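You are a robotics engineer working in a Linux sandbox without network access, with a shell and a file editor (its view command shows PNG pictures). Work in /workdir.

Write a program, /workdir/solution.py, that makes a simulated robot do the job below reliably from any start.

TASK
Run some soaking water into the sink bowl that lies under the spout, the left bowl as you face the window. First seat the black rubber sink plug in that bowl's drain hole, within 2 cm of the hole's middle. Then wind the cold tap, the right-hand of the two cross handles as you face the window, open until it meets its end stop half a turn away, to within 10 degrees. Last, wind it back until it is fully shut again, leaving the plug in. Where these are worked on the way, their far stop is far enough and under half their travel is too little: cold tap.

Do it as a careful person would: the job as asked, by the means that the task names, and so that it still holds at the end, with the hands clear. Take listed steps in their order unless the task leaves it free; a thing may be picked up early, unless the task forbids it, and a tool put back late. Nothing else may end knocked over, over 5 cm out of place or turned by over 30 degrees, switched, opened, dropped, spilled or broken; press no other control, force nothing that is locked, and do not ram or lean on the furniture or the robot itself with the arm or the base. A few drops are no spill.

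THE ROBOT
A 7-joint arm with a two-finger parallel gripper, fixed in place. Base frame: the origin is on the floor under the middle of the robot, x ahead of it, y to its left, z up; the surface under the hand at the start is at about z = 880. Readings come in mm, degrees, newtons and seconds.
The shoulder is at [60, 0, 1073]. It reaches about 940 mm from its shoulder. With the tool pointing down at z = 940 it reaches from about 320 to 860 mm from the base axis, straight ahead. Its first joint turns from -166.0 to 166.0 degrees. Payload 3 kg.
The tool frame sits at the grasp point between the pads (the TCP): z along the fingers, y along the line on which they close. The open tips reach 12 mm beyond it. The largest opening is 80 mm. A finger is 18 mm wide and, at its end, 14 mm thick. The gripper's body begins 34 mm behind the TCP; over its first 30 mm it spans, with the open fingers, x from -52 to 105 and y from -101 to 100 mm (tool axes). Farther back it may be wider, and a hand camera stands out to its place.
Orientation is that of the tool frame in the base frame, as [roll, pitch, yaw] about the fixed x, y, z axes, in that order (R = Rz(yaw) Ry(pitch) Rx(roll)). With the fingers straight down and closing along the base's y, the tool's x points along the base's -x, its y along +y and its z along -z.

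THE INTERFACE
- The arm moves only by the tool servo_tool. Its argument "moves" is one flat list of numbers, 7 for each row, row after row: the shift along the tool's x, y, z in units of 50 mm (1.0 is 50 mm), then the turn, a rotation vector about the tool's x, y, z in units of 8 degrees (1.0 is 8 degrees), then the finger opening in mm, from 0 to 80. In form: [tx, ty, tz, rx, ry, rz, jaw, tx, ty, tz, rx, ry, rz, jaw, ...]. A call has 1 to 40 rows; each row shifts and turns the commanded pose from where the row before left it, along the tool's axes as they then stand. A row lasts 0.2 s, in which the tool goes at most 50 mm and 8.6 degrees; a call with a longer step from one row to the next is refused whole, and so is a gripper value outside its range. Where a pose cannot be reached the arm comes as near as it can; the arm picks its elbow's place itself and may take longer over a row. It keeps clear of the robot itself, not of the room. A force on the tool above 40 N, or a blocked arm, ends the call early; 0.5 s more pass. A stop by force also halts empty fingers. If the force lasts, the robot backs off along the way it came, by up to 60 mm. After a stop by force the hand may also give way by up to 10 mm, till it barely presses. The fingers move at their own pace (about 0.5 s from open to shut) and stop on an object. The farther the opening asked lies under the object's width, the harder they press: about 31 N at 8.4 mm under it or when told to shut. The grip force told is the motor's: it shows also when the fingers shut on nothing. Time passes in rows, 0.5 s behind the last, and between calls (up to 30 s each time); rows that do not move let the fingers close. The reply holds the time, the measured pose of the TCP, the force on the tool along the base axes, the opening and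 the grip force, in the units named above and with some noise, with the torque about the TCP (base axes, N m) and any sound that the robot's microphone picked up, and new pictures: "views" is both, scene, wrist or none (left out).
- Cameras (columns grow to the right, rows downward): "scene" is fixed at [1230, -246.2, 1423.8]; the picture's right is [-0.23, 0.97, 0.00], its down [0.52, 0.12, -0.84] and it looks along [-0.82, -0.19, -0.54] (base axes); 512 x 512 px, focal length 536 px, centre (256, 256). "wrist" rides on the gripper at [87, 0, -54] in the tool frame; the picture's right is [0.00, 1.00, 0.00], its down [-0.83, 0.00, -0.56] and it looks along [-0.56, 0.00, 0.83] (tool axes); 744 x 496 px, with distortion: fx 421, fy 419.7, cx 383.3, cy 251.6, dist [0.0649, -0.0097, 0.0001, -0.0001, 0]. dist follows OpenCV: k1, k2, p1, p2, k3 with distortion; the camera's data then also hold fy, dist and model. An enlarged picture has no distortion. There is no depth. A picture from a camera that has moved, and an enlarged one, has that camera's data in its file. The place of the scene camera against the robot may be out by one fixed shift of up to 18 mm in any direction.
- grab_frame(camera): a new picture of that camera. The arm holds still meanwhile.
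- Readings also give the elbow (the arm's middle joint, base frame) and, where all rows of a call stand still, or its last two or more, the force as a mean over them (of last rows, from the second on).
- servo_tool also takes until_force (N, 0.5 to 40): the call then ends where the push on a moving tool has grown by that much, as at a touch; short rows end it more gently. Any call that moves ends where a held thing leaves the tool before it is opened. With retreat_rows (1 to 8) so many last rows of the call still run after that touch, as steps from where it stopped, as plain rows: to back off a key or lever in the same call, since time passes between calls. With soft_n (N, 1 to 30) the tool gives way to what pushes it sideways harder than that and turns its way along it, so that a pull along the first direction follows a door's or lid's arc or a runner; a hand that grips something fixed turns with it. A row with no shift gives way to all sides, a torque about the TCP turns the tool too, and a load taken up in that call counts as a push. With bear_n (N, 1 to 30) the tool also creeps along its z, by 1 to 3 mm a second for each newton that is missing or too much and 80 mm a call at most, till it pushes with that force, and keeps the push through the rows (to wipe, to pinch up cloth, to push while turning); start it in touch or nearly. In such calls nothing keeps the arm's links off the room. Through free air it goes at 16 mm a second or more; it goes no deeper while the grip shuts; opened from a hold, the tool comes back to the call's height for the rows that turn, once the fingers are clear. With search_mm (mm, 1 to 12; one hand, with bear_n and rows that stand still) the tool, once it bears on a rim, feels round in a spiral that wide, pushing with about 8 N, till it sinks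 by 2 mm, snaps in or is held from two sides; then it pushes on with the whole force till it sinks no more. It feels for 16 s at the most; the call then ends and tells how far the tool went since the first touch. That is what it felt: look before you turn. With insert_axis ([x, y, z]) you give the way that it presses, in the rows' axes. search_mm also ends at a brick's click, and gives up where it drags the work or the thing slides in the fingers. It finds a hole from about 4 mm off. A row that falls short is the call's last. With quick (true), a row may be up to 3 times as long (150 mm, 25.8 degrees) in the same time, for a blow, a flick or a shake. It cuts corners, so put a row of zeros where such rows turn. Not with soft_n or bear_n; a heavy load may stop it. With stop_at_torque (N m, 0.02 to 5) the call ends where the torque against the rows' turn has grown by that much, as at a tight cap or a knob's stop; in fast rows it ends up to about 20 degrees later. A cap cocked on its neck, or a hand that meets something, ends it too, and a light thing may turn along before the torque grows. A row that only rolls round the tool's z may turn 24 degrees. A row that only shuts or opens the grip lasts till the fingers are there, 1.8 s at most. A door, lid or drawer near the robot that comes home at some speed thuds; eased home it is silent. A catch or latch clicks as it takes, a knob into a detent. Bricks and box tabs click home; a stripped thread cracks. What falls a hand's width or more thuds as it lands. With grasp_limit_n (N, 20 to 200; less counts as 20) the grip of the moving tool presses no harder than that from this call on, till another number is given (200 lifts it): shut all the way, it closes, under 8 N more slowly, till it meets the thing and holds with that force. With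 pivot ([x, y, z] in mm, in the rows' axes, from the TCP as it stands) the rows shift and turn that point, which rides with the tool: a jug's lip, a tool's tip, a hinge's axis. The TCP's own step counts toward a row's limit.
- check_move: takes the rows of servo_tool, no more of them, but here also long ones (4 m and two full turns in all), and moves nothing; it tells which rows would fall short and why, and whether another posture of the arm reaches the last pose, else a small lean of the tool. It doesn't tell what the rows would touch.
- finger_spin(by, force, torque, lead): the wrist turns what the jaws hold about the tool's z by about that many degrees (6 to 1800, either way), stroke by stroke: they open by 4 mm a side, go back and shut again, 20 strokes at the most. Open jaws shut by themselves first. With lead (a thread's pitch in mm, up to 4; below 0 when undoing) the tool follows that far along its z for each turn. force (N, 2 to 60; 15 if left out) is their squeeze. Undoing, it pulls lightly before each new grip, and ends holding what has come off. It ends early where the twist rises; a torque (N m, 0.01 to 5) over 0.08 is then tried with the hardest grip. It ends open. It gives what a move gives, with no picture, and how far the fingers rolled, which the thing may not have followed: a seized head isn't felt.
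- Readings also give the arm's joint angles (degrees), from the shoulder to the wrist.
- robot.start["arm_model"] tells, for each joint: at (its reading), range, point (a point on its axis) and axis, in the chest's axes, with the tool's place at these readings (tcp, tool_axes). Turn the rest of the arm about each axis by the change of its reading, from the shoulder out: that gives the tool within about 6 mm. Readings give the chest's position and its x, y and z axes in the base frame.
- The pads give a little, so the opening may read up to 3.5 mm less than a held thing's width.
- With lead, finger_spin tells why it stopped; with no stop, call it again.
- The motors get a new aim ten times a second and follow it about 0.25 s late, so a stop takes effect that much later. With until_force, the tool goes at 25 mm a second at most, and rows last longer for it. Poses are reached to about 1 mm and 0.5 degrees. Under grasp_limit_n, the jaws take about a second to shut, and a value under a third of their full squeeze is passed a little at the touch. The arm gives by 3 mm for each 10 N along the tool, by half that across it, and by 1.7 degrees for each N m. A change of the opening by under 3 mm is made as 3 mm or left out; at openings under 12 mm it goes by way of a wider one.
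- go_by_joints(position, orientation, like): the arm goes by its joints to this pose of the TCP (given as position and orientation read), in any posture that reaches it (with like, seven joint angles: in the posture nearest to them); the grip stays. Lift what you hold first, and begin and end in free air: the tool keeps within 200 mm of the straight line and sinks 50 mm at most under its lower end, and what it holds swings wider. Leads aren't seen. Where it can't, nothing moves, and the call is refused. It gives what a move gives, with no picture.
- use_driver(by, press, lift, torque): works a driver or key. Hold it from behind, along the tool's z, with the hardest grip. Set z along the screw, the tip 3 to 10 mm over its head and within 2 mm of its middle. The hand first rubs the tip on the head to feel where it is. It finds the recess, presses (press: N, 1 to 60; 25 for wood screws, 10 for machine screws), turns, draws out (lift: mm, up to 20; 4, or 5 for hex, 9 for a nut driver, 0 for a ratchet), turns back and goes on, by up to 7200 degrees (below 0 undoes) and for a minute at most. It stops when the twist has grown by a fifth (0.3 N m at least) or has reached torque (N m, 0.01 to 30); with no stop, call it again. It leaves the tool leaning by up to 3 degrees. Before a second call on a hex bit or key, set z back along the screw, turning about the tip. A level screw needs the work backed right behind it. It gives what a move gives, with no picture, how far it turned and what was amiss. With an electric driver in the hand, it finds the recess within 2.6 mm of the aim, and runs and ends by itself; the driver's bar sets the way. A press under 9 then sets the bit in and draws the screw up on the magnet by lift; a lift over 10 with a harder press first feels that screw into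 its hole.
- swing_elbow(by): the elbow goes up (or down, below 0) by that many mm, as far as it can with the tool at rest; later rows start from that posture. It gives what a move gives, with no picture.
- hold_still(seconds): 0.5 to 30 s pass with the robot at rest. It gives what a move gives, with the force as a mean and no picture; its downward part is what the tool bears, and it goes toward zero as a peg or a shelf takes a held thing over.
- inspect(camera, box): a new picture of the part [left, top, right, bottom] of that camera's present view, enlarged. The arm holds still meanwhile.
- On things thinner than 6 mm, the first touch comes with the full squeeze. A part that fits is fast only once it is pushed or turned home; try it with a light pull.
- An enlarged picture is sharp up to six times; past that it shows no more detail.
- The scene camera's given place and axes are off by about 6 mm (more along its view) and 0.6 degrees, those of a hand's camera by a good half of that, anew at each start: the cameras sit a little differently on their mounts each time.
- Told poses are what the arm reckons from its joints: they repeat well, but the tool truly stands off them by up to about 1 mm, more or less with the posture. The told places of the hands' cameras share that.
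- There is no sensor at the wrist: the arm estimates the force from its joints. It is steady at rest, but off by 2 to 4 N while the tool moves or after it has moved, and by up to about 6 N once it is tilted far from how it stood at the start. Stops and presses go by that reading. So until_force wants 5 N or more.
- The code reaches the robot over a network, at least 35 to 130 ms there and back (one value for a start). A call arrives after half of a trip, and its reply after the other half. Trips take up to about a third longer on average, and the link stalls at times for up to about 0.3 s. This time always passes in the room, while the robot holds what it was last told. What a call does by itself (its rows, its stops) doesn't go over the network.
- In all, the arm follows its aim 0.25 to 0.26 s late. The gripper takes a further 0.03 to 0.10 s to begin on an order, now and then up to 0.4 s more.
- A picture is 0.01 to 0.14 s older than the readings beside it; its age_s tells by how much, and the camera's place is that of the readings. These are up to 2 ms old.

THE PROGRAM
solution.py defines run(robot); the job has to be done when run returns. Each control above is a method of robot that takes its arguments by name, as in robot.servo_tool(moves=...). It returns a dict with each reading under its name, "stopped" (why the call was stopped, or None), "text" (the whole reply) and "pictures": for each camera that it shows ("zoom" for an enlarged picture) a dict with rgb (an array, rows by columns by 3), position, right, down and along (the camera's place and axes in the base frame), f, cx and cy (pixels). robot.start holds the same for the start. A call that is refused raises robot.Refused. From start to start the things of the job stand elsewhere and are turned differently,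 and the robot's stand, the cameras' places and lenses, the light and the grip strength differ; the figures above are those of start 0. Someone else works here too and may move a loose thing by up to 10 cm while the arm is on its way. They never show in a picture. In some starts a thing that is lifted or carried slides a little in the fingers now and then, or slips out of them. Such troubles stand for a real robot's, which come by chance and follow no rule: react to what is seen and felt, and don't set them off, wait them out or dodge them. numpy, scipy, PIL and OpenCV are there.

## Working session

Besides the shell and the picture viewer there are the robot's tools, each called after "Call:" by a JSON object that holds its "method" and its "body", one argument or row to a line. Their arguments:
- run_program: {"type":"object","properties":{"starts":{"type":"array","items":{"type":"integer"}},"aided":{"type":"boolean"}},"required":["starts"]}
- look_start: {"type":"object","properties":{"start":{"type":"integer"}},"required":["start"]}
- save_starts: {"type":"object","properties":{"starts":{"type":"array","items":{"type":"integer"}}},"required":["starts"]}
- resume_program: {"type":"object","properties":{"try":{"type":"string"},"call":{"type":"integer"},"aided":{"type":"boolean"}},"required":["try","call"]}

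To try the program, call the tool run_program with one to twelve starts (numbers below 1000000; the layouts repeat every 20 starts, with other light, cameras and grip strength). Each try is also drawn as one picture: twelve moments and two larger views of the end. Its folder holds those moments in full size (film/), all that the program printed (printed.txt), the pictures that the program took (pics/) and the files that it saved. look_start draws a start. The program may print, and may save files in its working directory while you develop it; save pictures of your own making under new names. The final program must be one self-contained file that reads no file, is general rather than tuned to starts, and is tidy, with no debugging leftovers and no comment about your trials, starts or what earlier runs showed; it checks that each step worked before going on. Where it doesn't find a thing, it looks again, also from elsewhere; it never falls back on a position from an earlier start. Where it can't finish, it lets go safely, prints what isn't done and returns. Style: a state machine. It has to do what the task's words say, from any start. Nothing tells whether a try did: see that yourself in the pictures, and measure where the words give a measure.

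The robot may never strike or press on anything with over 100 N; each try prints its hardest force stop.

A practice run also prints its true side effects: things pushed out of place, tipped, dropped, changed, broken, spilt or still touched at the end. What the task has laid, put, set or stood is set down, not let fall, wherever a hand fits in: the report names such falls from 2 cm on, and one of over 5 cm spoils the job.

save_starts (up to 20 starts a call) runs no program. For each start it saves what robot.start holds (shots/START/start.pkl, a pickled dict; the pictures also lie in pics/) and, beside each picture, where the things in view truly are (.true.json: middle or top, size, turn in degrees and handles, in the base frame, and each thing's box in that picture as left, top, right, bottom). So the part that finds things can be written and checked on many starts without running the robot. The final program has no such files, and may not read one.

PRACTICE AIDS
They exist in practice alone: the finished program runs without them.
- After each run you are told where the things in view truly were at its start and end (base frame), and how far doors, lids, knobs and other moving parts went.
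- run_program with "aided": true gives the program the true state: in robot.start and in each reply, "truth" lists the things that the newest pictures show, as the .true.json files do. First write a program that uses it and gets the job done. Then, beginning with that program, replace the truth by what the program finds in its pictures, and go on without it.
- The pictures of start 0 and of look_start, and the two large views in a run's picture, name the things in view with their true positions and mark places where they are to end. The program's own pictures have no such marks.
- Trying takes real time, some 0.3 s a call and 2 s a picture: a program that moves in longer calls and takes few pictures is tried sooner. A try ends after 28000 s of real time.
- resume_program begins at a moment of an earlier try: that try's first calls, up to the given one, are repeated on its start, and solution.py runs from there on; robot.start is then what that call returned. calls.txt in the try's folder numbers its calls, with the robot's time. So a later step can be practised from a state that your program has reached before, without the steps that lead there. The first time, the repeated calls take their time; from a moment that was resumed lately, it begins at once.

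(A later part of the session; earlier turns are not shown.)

View /workdir/dev/all_scene.png

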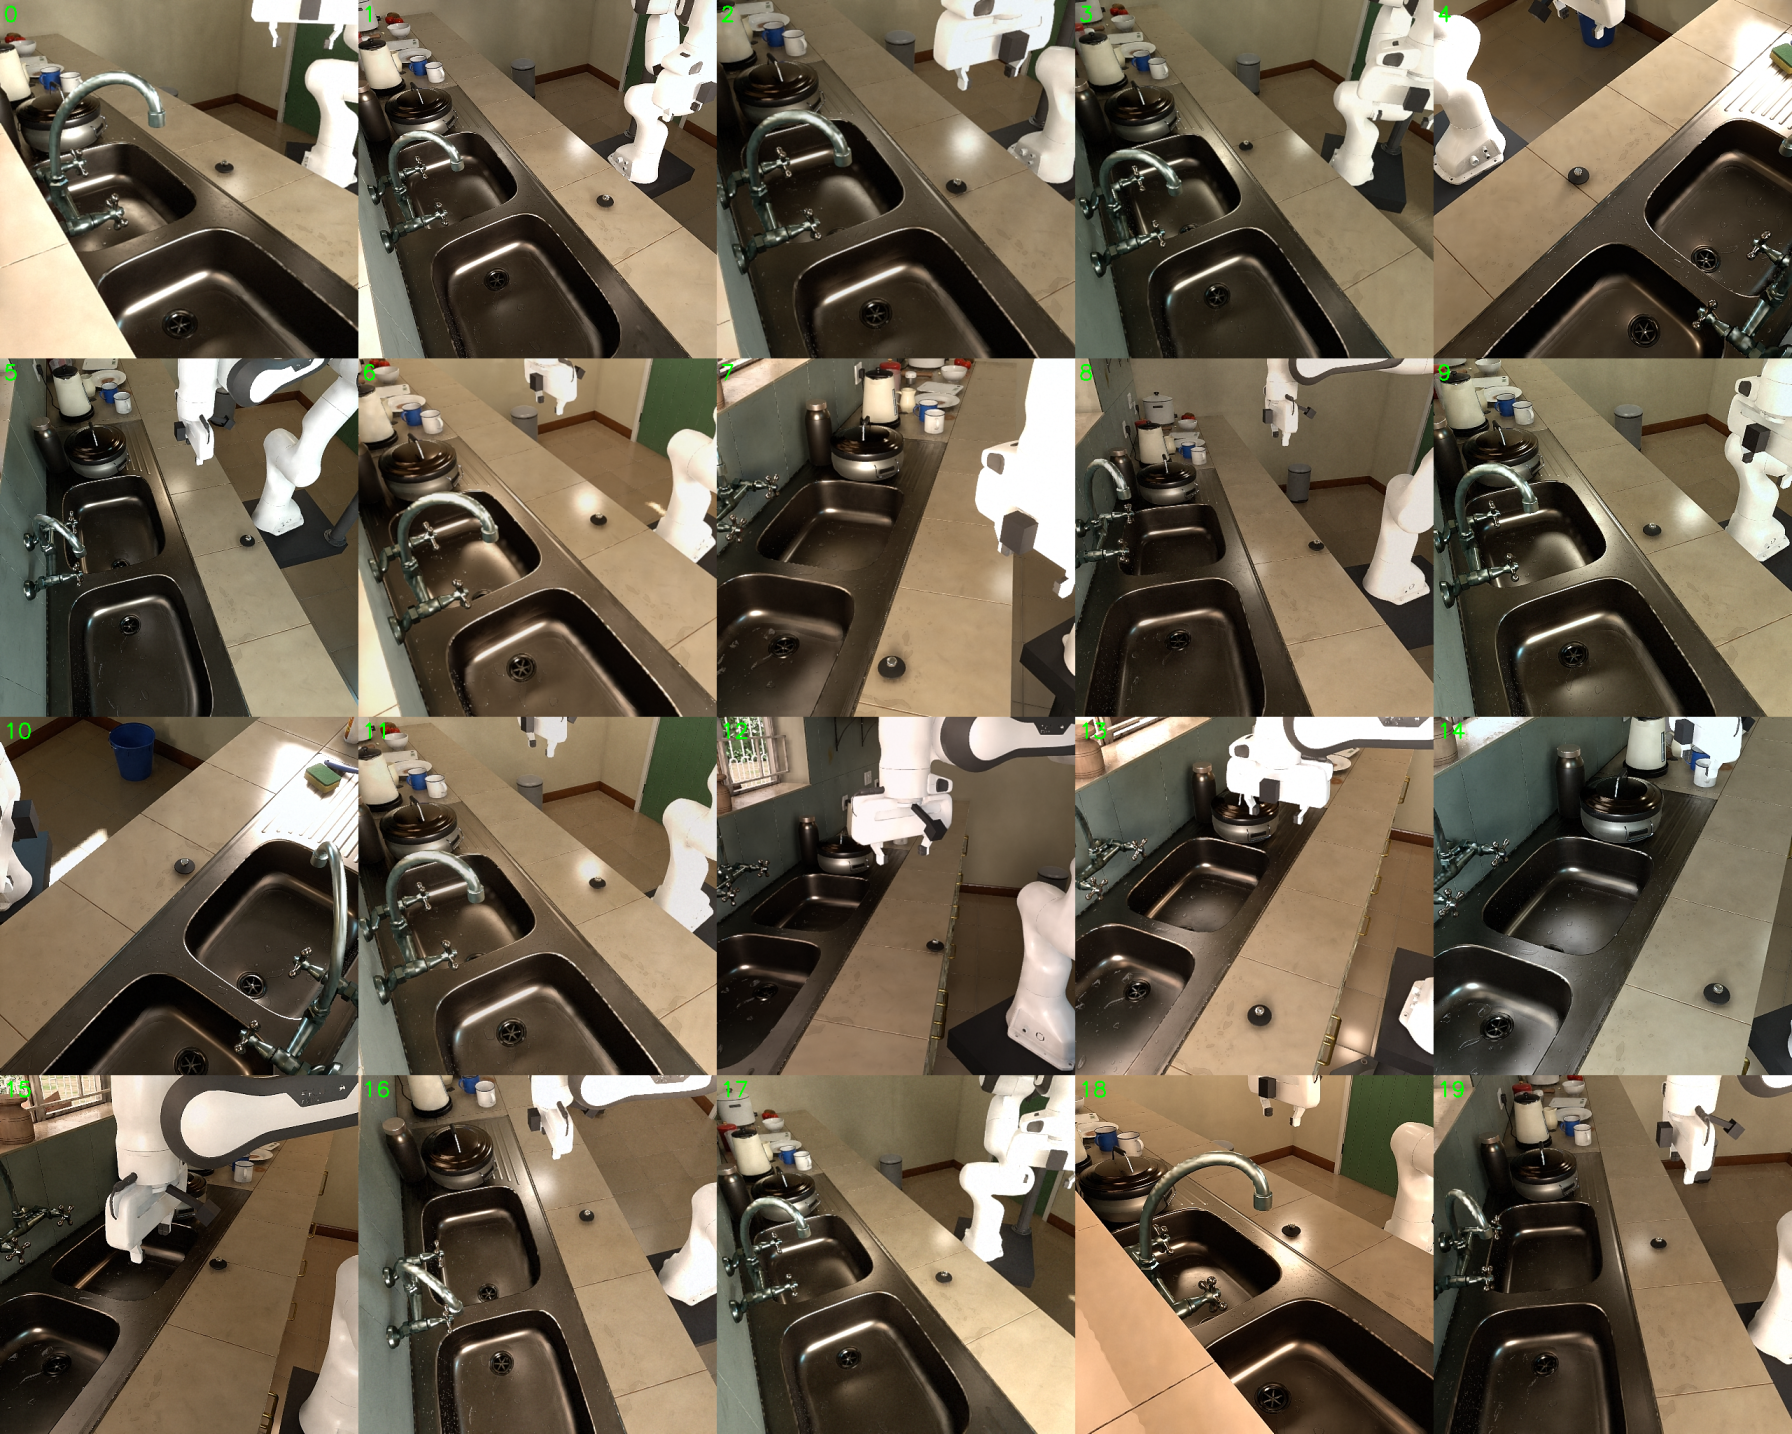

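View /workdir/dev/all_wrist.png

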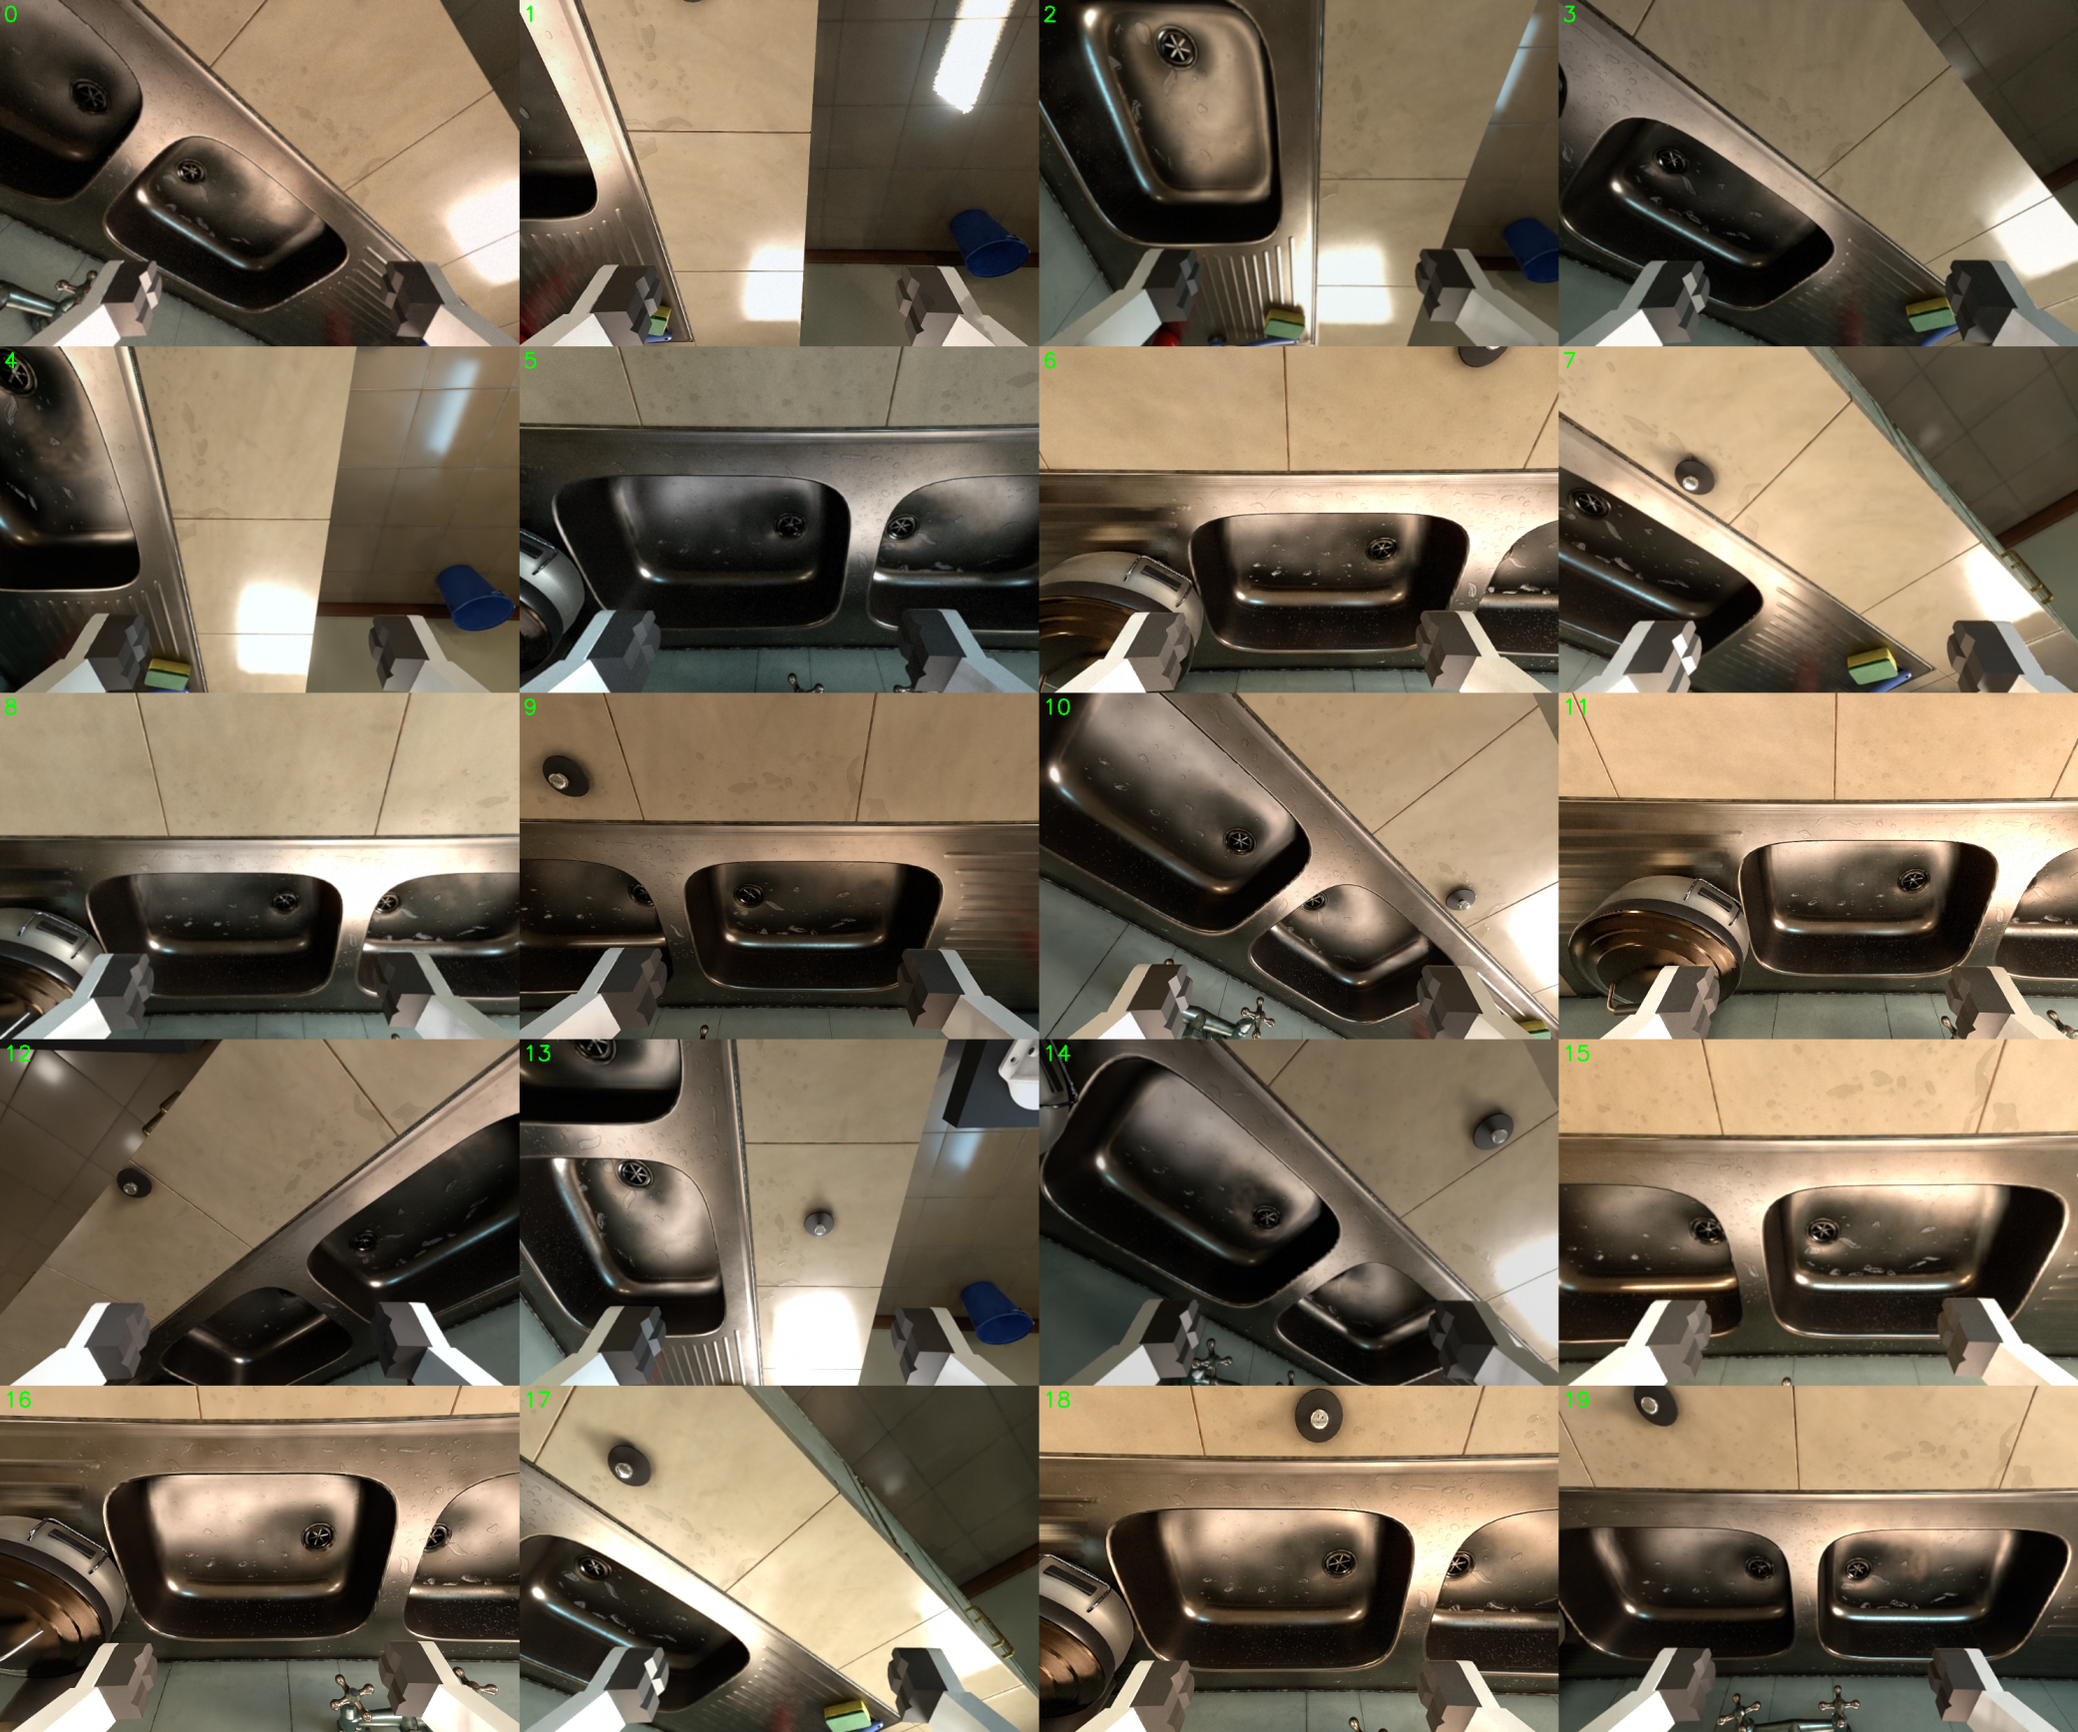

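```bash
cd /workdir; cat > dev/lib.py <<'E'
import pickle, json, numpy as np, cv2
def load(i):
    s=pickle.load(open(f'/workdir/shots/{i}/start.pkl','rb'))
    t={x['name']:x for x in json.load(open(f'/workdir/shots/{i}/pics/000_wrist.true.json'))['things']}
    t.update({x['name']:x for x in json.load(open(f'/workdir/shots/{i}/pics/000_scene.true.json'))['things']})
    return s,t
def frame(t):
    h=t['left bowl plug hole']; a=np.radians(h['yaw']+90)
    R=np.array([[np.cos(a),-np.sin(a),0],[np.sin(a),np.cos(a),0],[0,0,1]])
    return np.array([h['top'][0],h['top'][1],0.]),R
def project(p,P):
    d=np.asarray(P,float)-p['position']
    z=d@p['along']; x=(d@p['right'])/z; y=(d@p['down'])/z
    if 'dist' in p:
        k1,k2,p1,p2,k3=p['dist']; r2=x*x+y*y
        g=1+k1*r2+k2*r2*r2+k3*r2**3
        bad=(r2>2.0)|(z<=0)
        x,y=x*g+2*p1*x*y+p2*(r2+2*x*x),y*g+p1*(r2+2*y*y)+2*p2*x*y
        x=np.where(bad,-9,x)
    return np.stack([p['f']*x+p['cx'],p.get('fy',p['f'])*y+p['cy']],-1)
def rect(p,o,R,z,u=(-500,300),v=(-700,600),s=1.0):
    U,V=np.meshgrid(np.arange(u[1],u[0],-s),np.arange(v[1],v[0],-s),indexing='ij')
    P=o+U[...,None]*R[:,0]+V[...,None]*R[:,1]+np.array([0,0,z])
    q=project(p,P).astype(np.float32)
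    return cv2.remap(p['rgb'],q[...,0],q[...,1],cv2.INTER_LINEAR)
def loadpic(path):
    p=json.load(open(path[:-4]+'.json'))
    for k in ('position','right','down','along','dist'):
        if k in p: p[k]=np.array(p[k],float)
    p['rgb']=cv2.imread(path)[:,:,::-1].copy(); return p
E
cd dev; python3 -c "
from lib import *
np.set_printoptions(precision=0,suppress=True)
acc=[]
for i in range(20):
    s,t=load(i); o,R=frame(t)
    f=lambda p:(np.array(p)-o)@R
    print(i,'yaw',t['left bowl plug hole']['yaw']+90,'base',f([0,0,0]),'plug',f(t['sink plug']['centre']),'tcp',f(s['position']),s['orientation'],'cam',f(s['pictures']['scene']['position']), s['joint angles'])
    acc.append(rect(s['pictures']['wrist'],o,R,880))
A=np.array(acc).astype(float); m=(A.sum(-1)>0)[...,None]
A[~np.broadcast_to(m,A.shape)]=np.nan
M=np.nan_to_num(np.nanmedian(A,0)); M=(255*(M/255)**.7).astype(np.uint8)[:,:,::-1].copy()
for u in range(-500,300,100): cv2.line(M,(0,300-u),(15,300-u),(0,255,0)); cv2.putText(M,str(u),(15,300-u+4),0,.4,(0,255,0))
for v in range(-700,600,100): cv2.line(M,(600-v,0),(600-v,15),(0,255,0)); cv2.putText(M,str(v),(600-v-10,28),0,.4,(0,255,0))
cv2.drawMarker(M,(600,300),(0,255,0))
cv2.imwrite('med.png',M)
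" 2>/dev/null
```

```text
0 yaw -45.0 base [-776. -262.    0.] plug [-320. -270.  895.] tcp [-332.  -77. 1259.] [-180.0, 0.0, -180.0] cam [ 268.  433. 1424.] [-22.0, -23.2, -2.7, 115.0, -1.1, 88.2, -24.4]
1 yaw 270.0 base [-726. -212.    0.] plug [-382.    6.  895.] tcp [-485.   87. 1220.] [180.0, 0.0, 180.0] cam [ 133.  468. 1589.] [-28.6, -40.4, -11.6, 133.0, -7.5, 86.8, -37.0]
2 yaw 270.0 base [-726. -262.    0.] plug [-299. -144.  895.] tcp [-234.  -29. 1259.] [179.9, 0.0, 179.9] cam [ 169.  418. 1550.] [-68.1, -6.4, -2.3, 98.3, -0.2, 88.2, -70.3]
3 yaw -45.0 base [-726. -262.    0.] plug [-303. -407.  895.] tcp [-422.   59. 1243.] [180.0, 0.0, 180.0] cam [  89.  371. 1572.] [0.1, -31.2, 1.3, 124.0, 0.7, 87.2, 1.2]
4 yaw -90.0 base [-726. -212.    0.] plug [-346.  -99.  895.] tcp [-415.    7. 1239.] [180.0, 0.0, -180.0] cam [ 111. -482. 1735.] [-57.0, -37.2, -4.2, 128.8, -2.5, 88.3, -60.2]
5 yaw 0.0 base [-726. -312.    0.] plug [-461. -131.  895.] tcp [-289. -254. 1217.] [180.0, 0.0, 180.0] cam [ -68.  401. 1717.] [2.4, -32.0, 4.8, 128.2, 2.5, 83.7, 6.2]
6 yaw 0.0 base [-726. -112.    0.] plug [-407. -228.  895.] tcp [-338. -415. 1200.] [180.0, 0.0, -180.0] cam [ 170.  359. 1551.] [-11.7, -23.2, -25.7, 121.1, -10.0, 80.2, -33.9]
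7 yaw -45.0 base [-776. -162.    0.] plug [-298.  113.  895.] tcp [-499.  170. 1220.] [-179.8, 0.1, -179.9] cam [-422.  619. 1557.] [2.4, -33.7, 2.7, 129.1, 1.3, 84.4, 4.5]
8 yaw 0.0 base [-776.  -62.    0.] plug [-486. -160.  895.] tcp [-383. -290. 1225.] [-180.0, 0.0, 179.9] cam [ -75.  636. 1484.] [-26.6, -28.2, -6.1, 124.1, -2.9, 84.0, -31.6]
9 yaw 0.0 base [-726. -162.    0.] plug [-322. -198.  895.] tcp [-366.   90. 1231.] [-180.0, 0.0, 179.9] cam [ 123.  513. 1574.] [33.8, -30.0, 4.7, 124.7, 2.3, 85.2, 37.7]
10 yaw -45.0 base [-776. -212.    0.] plug [-292.  104.  895.] tcp [-285. -306. 1275.] [-180.0, -0.1, 180.0] cam [ 144. -469. 1705.] [-58.5, -15.1, -2.8, 105.0, -0.9, 90.1, -61.2]
11 yaw 0.0 base [-726. -112.    0.] plug [-421. -235.  895.] tcp [-332. -447. 1252.] [-180.0, 0.0, -180.0] cam [ 145.  378. 1536.] [-3.7, -19.0, -34.2, 108.4, -10.5, 87.6, -36.0]
12 yaw 45.0 base [-826.  -13.    0.] plug [-494. -148.  895.] tcp [-443.  101. 1257.] [180.0, 0.0, -179.9] cam [-571.  723. 1487.] [68.3, -32.0, 0.9, 122.4, 0.5, 89.6, 69.0]
13 yaw -90.0 base [-776. -262.    0.] plug [-379.   24.  895.] tcp [-320. -194. 1261.] [180.0, 0.0, -180.0] cam [-559.  460. 1621.] [-86.7, -17.9, -1.9, 109.9, -0.6, 88.0, -88.5]
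14 yaw -45.0 base [-726. -262.    0.] plug [-443. -163.  895.] tcp [-298. -395. 1265.] [-180.0, 0.0, -180.0] cam [-470.  457. 1628.] [-65.6, -23.3, -3.0, 114.2, -1.2, 89.1, -68.4]
15 yaw 0.0 base [-726. -112.    0.] plug [-297. -404.  895.] tcp [-297.    3. 1188.] [180.0, 0.1, 179.8] cam [-532.  437. 1483.] [13.7, -31.5, 2.9, 132.2, 1.5, 79.2, 16.1]
16 yaw 0.0 base [-726. -112.    0.] plug [-391. -372.  895.] tcp [-237. -354. 1241.] [-180.0, 0.0, -180.0] cam [ -34.  269. 1742.] [-5.6, -13.0, -20.9, 107.0, -4.6, 85.2, -25.6]
17 yaw -45.0 base [-726. -262.    0.] plug [-349.  -33.  895.] tcp [-515.   90. 1230.] [180.0, 0.1, -179.9] cam [ 105.  512. 1543.] [7.6, -37.1, 6.3, 129.8, 3.8, 87.0, 12.3]
18 yaw 0.0 base [-726. -162.    0.] plug [-302. -298.  895.] tcp [-262. -312. 1202.] [-180.0, -0.1, 180.0] cam [ 307.  357. 1446.] [-17.1, -23.4, -2.7, 123.6, -1.1, 79.9, -19.4]
19 yaw 0.0 base [-726.  -12.    0.] plug [-375. -301.  895.] tcp [-337.  -80. 1276.] [-180.0, -0.1, -180.0] cam [-131.  521. 1594.] [-3.9, -38.1, -5.0, 123.7, -3.1, 94.4, -8.1]
```

View /workdir/dev/med.png

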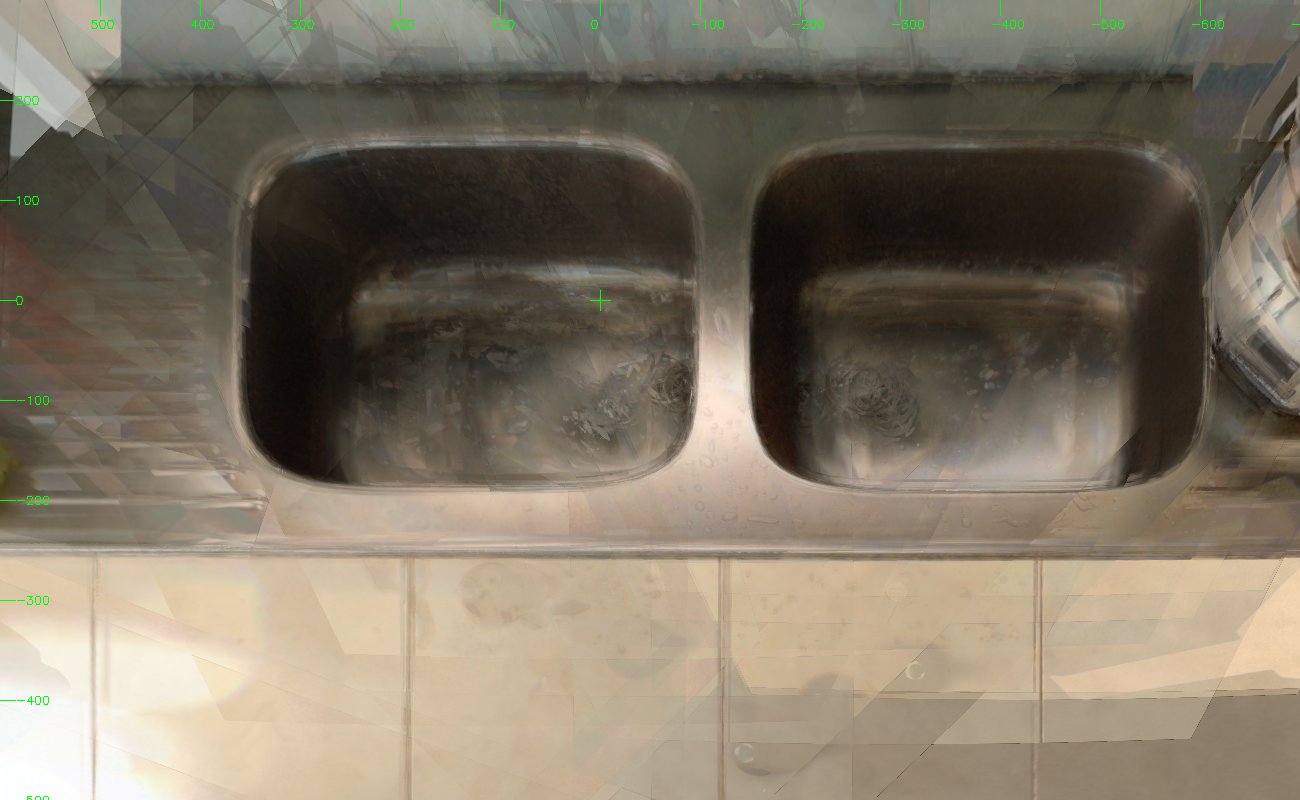

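```bash
cd /workdir; cat > dev/base.py <<'E'
import numpy as np, cv2, pickle
from scipy.spatial.transform import Rotation as Rot
np.set_printoptions(precision=1, suppress=True, linewidth=200)
Z=np.array([0,0,1.])
def unit(v): return np.asarray(v,float)/np.linalg.norm(v)
def axes(z,x):
    z=unit(z); x=unit(np.asarray(x,float)-z*(z@np.asarray(x,float))); return np.column_stack([x,np.cross(z,x),z])
class Arm:
    def __init__(s,robot):
        s.robot=robot; s.take(robot.start); s.jaw=80
    def take(s,r):
        s.r=r; s.p=np.array(r['position'],float); s.R=Rot.from_euler('xyz',r['orientation'],degrees=True).as_matrix(); s.q=np.array(r['joint angles']); return r
    def rows(s,way,step=40,turn=7.5):
        p,R=s.p,s.R; out=[]
        for P,Q in way:
            rv=Rot.from_matrix(R.T@Q).as_rotvec()
            n=int(max(1,np.ceil(np.linalg.norm(P-p)/step),np.ceil(np.degrees(np.linalg.norm(rv))/turn)))
            for k in range(n):
                Rk=R@Rot.from_rotvec(rv*k/n).as_matrix()
                out.append([*(Rk.T@(P-p)/n/50),*(np.degrees(rv)/n/8),s.jaw])
            p,R=P,Q
        return out
    def go(s,P,Q=None,step=40,turn=7.5,**kw):
        Q=s.R if Q is None else Q
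        rows=s.rows([(np.asarray(P,float),Q)],step,turn)
        for i in range(0,len(rows),40):
            r=s.take(s.robot.servo_tool(moves=[float(x) for row in rows[i:i+40] for x in row],**kw))
            if r['stopped']: print('STOP',r['stopped']); break
        print('go err',s.p-P,round(np.degrees(Rot.from_matrix(s.R.T@Q).magnitude()),2),'q',s.q,'F',r['wrist_force'],'w',r['width'],'t',r['clock'])
        return r
    def pic(s,cam='wrist'):
        return s.robot.grab_frame(camera=cam)['pictures'][cam]
def truth(r): return {t['name']:t for t in (r['truth']['things'] if isinstance(r['truth'],dict) else r['truth'])}
def sinkframe(t):
    h=t['left bowl plug hole']; a=np.radians(h['yaw']+90)
    return np.array([h['top'][0],h['top'][1],0.]),Rot.from_euler('z',a).as_matrix()
E
cat > dev/e1.py <<'E'
def run(robot):
    a=Arm(robot); print(robot.start['truth']); t=truth(robot.start); o,S=sinkframe(t)
    W=lambda u,v,z:o+S@np.array([u,v,z],float)
    U,V=S[:,0],S[:,1]
    D=axes(-Z,-U)
    r=a.go(W(-330,-125,1300),D,views='both'); print(r['text']); print(r.keys())
    plug=np.array(t['sink plug']['centre'])
    a.go(plug+[0,0,130],D,views='wrist')
    a.go(plug+[0,0,50],D,views='wrist')
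    r=robot.inspect(camera='wrist',box=[280,220,500,400]); print(r['text'], {k:v for k,v in r['pictures']['zoom'].items() if k!='rgb'})
    T=axes(-Z+U*.7,-U)
    a.go(plug+[0,0,50]-U*30,T,views='wrist')
    r=robot.inspect(camera='wrist',box=[230,100,530,400])
    a.go(W(-250,-125,1150),T,views='both')
    a.go(W(-250,100,1150),T,views='wrist')
    a.go(W(-250,-330,1150),T,views='wrist')
    a.go(W(-120,-230,1100),T,views='wrist')
    a.go(W(-150,20,1000),D,views='wrist')
E
cat dev/base.py dev/e1.py > solution.py
```

```text
(no output)
```

Call:
{"method": "run_program", "body": {
  "starts": [18],
  "aided": true
}}

```text
start 18: the program ran to its end; ended at 24 s after 11 calls; force stops 0; side effects: none; picture: runs/002_start18/film.png
truly, at the start (base frame, mm): sink plug middle [424.0, -136.0, 895.0], turned -146.0 degrees; left bowl plug hole top [726.0, 162.0, 738.0], turned -90.0 degrees; cold tap middle [826.0, -68.0, 1049.0], turned to 0.0 degrees (shut 0.0, open 180.0); swivel spout middle [828.0, 97.0, 1215.0], turned to 0.0 degrees (shut 0.0, open 104.0)
truly, at the end (base frame, mm): sink plug middle [424.0, -136.0, 895.0], turned -146.0 degrees; left bowl plug hole top [726.0, 162.0, 738.0], turned -90.0 degrees; cold tap middle [826.0, -68.0, 1049.0], turned to 0.0 degrees (shut 0.0, open 180.0); hot tap middle [826.0, 108.0, 1036.0], turned to 0.0 degrees (shut 0.0, open 180.0); swivel spout middle [828.0, 97.0, 1215.0], turned to 0.0 degrees (shut 0.0, open 104.0)
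truly, parts that move: cold tap turns from 0 (shut) to 180 (open) degrees: 0 at the start, 0 to 0 on the way, 0 at the end; swivel spout turns from 0 (shut) to 104 (open) degrees: 0 at the start, 0 to 0 on the way, 0 at the end; hot tap turns from 0 (shut) to 180 (open) degrees: 0 at the start, 0 to 0 on the way, 0 at the end
, 54.0, 30.0], 'yaw': -146.0, 'tilt': 0, 'foot_top_z': [880.0, 910.0], 'handles': [[424.0, -136.0, 905.0]]}, {'name': 'left bowl plug hole', 'top': [726.0, 162.0, 738.0], 'size': [42.0, 42.0], 'yaw': -90.0}, {'name': 'cold tap', 'centre': [826.0, -68.0, 1049.0], 'handles': [[816.0, -68.0, 1049.0]], 'moves': 'turns', 'axis': [-1.0, 0.0, 0.0], 'pivot': [882.0, -68.0, 1049.0], 'now': 0.0, 'shut_open': [0.0, 180.0]}, {'name': 'swivel spout', 'centre': [828.0, 97.0, 1215.0], 'handles': [[818.0, 110.0, 1261.0]], 'moves': 'turns', 'axis': [0.0, 0.0, 1.0], 'pivot': [882.0, 27.0, 1088.0], 'now': 0.0, 'shut_open': [0.0, 104.0]}]
go err [ 0.2 -0.9  0. ] 0.1 q [-10.2 -37.1  10.2 118.8   6.2  97.8  -1.2] F [1.0, -0.8, -0.4] w 80.1 t 2.5
clock: 2.5
position: [396.2, 36.1, 1300.0]
orientation: [-180.0, -0.1, 180.0]
wrist_force: [1.0, -0.8, -0.4]
wrist_torque: [0.18, 0.07, -0.14]
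width: 80.1
grip_force: 0.1
joint angles: [-10.2, -37.1, 10.2, 118.8, 6.2, 97.8, -1.2]
elbow: [-61.1, 37.1, 1373.9]
joints allow a turn about the tool's z of: [220.0, -320.0]
chest position: [0.1, 0.0, 1073.0]
chest axes: [[1.0, 0.0, 0.0], [0.0, 1.0, 0.0], [0.0, 0.0, 1.0]]
dict_keys(['stopped', 'text', 'clock', 'position', 'orientation', 'wrist_force', 'wrist_torque', 'width', 'grip_force', 'joint angles', 'elbow', "joints allow a turn about the tool's z of", 'chest position', 'chest axes', 'truth', 'pictures'])
go err [ 0.5  0.  -0.7] 0.1 q [-17.3 -24.5  -3.1 151.2  -1.6  53.3 -19.2] F [1.1, -1.2, -0.7] w 80.1 t 5.8
go err [0.5 0.9 0. ] 0.1 q [-17.  -15.4  -3.5 156.6  -1.5  38.7 -19.2] F [0.5, 0.3, 0.8] w 80.1 t 6.9
2.79 times; it has an f, cx and cy of its own {'position': array([ 338.6, -134.4,  998.5]), 'right': array([-0.,  1.,  0.]), 'down': array([0.8, 0. , 0.6]), 'along': array([ 0.6,  0. , -0.8]), 'f': 1174.0, 'cx': 353.4, 'cy': 88.3, 'age_s': 0.045}
go err [-0.4 -0.4  0.5] 0.27 q [ 20.6 -29.4 -34.  172.8  70.   -8.1 -87.1] F [1.2, -0.4, -2.5] w 80.1 t 9.1
go err [ 0.2 -0.1  0.1] 0.14 q [-50.3 -65.1  47.5 153.   62.8  55.2 -37.9] F [0.6, -0.6, -3.1] w 80.1 t 13.6
go err [-0.3 -1.1  0.9] 0.52 q [-51.2 -86.5  61.1 137.7  74.   72.3 -13.4] F [0.8, -0.2, -2.5] w 80.1 t 16.2
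go err [0.1 0.7 1.4] 0.32 q [-78.6 -50.4  43.3 146.8  66.4  60.1 -68.6] F [1.6, -0.6, -3.3] w 80.1 t 19.8
go err [-1.  -0.8 -1. ] 0.26 q [-84.6 -44.   70.3 135.6  75.   45.5 -57.1] F [1.3, -0.3, -3.1] w 80.1 t 22.2
go err [-0.9  0.1  0.4] 0.1 q [-81.8 -52.9  87.5 119.7  55.8  74.3 -17.4] F [1.3, -1.4, -1.0] w 80.1 t 24.4
```

```bash
cd /workdir; ls -R runs/002_start18 | head -70; cat runs/002_start18/calls.txt | cut -c1-200; cat > dev/mont.py <<'E'
import sys,cv2,numpy as np
def mont(files,out,n=3,w=620,h=None):
    ims=[cv2.imread(f) if isinstance(f,str) else f for f in files]
    h=h or int(w*2/3); L=[]
    for f,im in zip(files,ims):
        s=min(w/im.shape[1],h/im.shape[0]); im=cv2.resize(im,None,fx=s,fy=s,interpolation=cv2.INTER_AREA)
        c=np.zeros((h,w,3),np.uint8); c[:min(h,im.shape[0]),:min(w,im.shape[1])]=im[:h,:w]
        if isinstance(f,str): cv2.putText(c,f.split('/')[-1][:-4],(5,18),0,.55,(0,255,0),1)
        L.append(c)
    while len(L)%n: L.append(L[0]*0)
    cv2.imwrite(out,np.vstack([np.hstack(L[i:i+n]) for i in range(0,len(L),n)]))
if __name__=='__main__': mont(sys.argv[3:],'/workdir/dev/m.png',int(sys.argv[1]),int(sys.argv[2]))
E
python3 dev/mont.py 3 660 $(ls runs/002_start18/pics/*.png | grep -v 000_)
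```

```text
runs/002_start18:
calls.txt
film
film.png
pics
printed.txt
solution.py

runs/002_start18/film:
00_0s.png
01_0s.png
02_3s.png
03_3s.png
04_9s.png
05_9s.png
06_14s.png
07_14s.png
08_20s.png
09_20s.png
10_24s.png
11_24s.png

runs/002_start18/pics:
000_scene.json
000_scene.png
000_wrist.json
000_wrist.png
001_scene.json
001_scene.png
001_wrist.json
001_wrist.png
002_wrist.json
002_wrist.png
003_wrist.json
003_wrist.png
004_zoom.json
004_zoom.png
005_wrist.json
005_wrist.png
007_zoom.json
007_zoom.png
008_scene.json
008_scene.png
008_wrist.json
008_wrist.png
009_wrist.json
009_wrist.png
010_wrist.json
010_wrist.png
012_wrist.json
012_wrist.png
013_wrist.json
013_wrist.png
1 2.5 s servo_tool
2 5.8 s servo_tool
3 6.9 s servo_tool
4 7.1 s inspect
5 9.1 s servo_tool
6 9.2 s inspect
7 13.6 s servo_tool
8 16.2 s servo_tool
9 19.8 s servo_tool
10 22.2 s servo_tool
11 24.4 s servo_tool
```

View /workdir/dev/m.png

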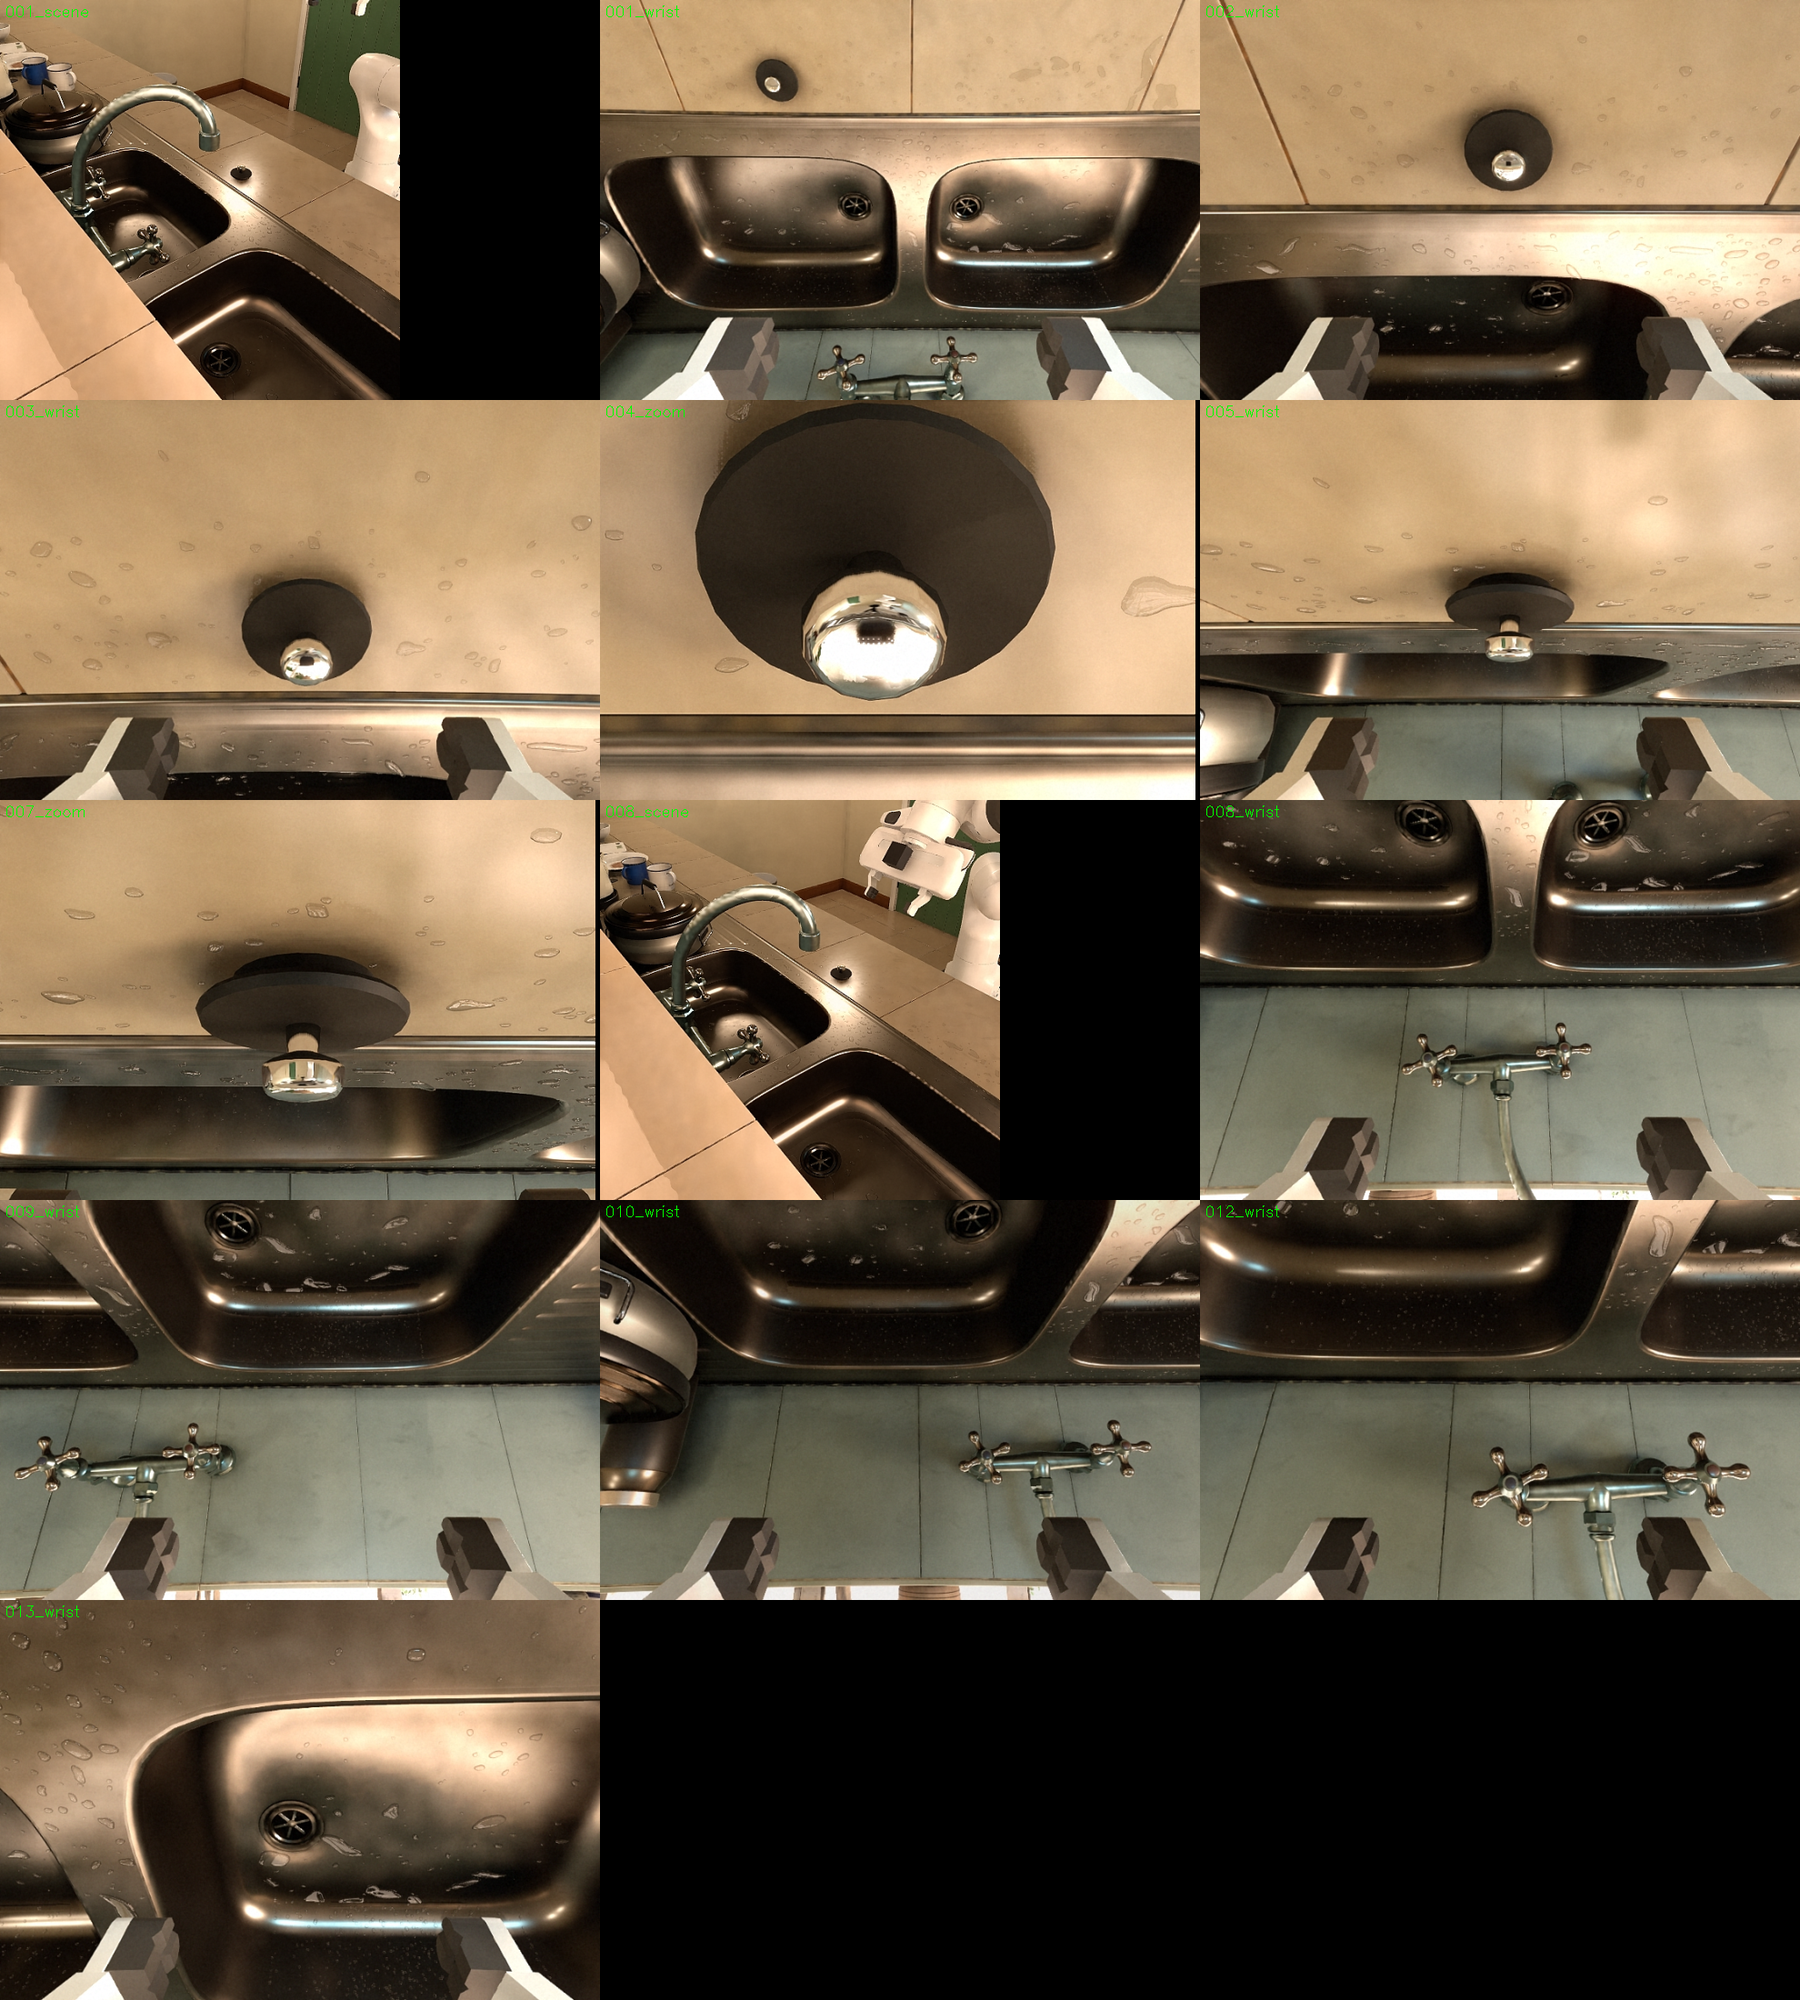

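```bash
cd /workdir/dev; cat > g1.py <<'E'
from lib import *
from mont import mont
o=np.array([726,162,0.]); R=np.eye(3)
def plane(p,c,e1,e2,half,s):
    a=np.arange(-half,half,s); A,B=np.meshgrid(a,a)
    q=project(p,c+A[...,None]*np.array(e1)+B[...,None]*np.array(e2)).astype(np.float32)
    im=cv2.remap(p['rgb'],q[...,0],q[...,1],cv2.INTER_CUBIC); im=(255*(im/255)**.7).astype(np.uint8)[:,:,::-1].copy()
    for k in range(-half,half,10):
        x=int((k+half)/s); cv2.line(im,(x,0),(x,8 if k else 20),(0,255,0)); cv2.line(im,(0,x),(8 if k else 20,x),(0,255,0))
    cv2.drawMarker(im,(int(half/s),int(half/s)),(0,255,0),markerSize=8)
    return im
d='../runs/002_start18/pics/'
L=[plane(loadpic(d+'007_zoom.png'),np.array([424,-136,900.]),[0,-1,0],[0,0,-1],40,.16)]
L.append(plane(loadpic(d+'013_wrist.png'),np.array([726,162,738.]),[0,-1,0],[-1,0,0],50,.2))
L.append(plane(loadpic(d+'001_wrist.png'),np.array([726,162,738.]),[0,-1,0],[-1,0,0],50,.2))
for n in ('012','010','009'): L.append(plane(loadpic(d+n+'_wrist.png'),np.array([816,-68,1049.]),[0,-1,0],[0,0,-1],50,.2))
mont(L,'m.png',3,500,500)
E
python3 g1.py
python3 - <<'E'
import sys; sys.path.insert(0,'/workdir/dev')
from lib import *
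from mont import mont
# spout plane view from several scene cameras
L=[]
for i in (0,18,2,6,9,11):
    s,t=load(i); o,R=frame(t); p=s['pictures']['scene']
    dirn=np.array([92-156,-52+135,0.]); dirn/=np.linalg.norm(dirn)
    A,B=np.meshgrid(np.arange(-100,300,1.),np.arange(1350,950,-1.))
    P=o+(np.array([156,-135,0])+A[...,None]*dirn+B[...,None]*np.array([0,0,1]))@R.T
    q=project(p,P).astype(np.float32); im=cv2.remap(p['rgb'],q[...,0],q[...,1],1)[:,:,::-1].copy()
    for k in range(0,400,50): cv2.line(im,(k,0),(k,400),(0,120,0)); cv2.line(im,(0,k),(400,k),(0,120,0))
    L.append(im)
mont(L,'/workdir/dev/m2.png',3,400,400)
E
```

```text
(no output)
```

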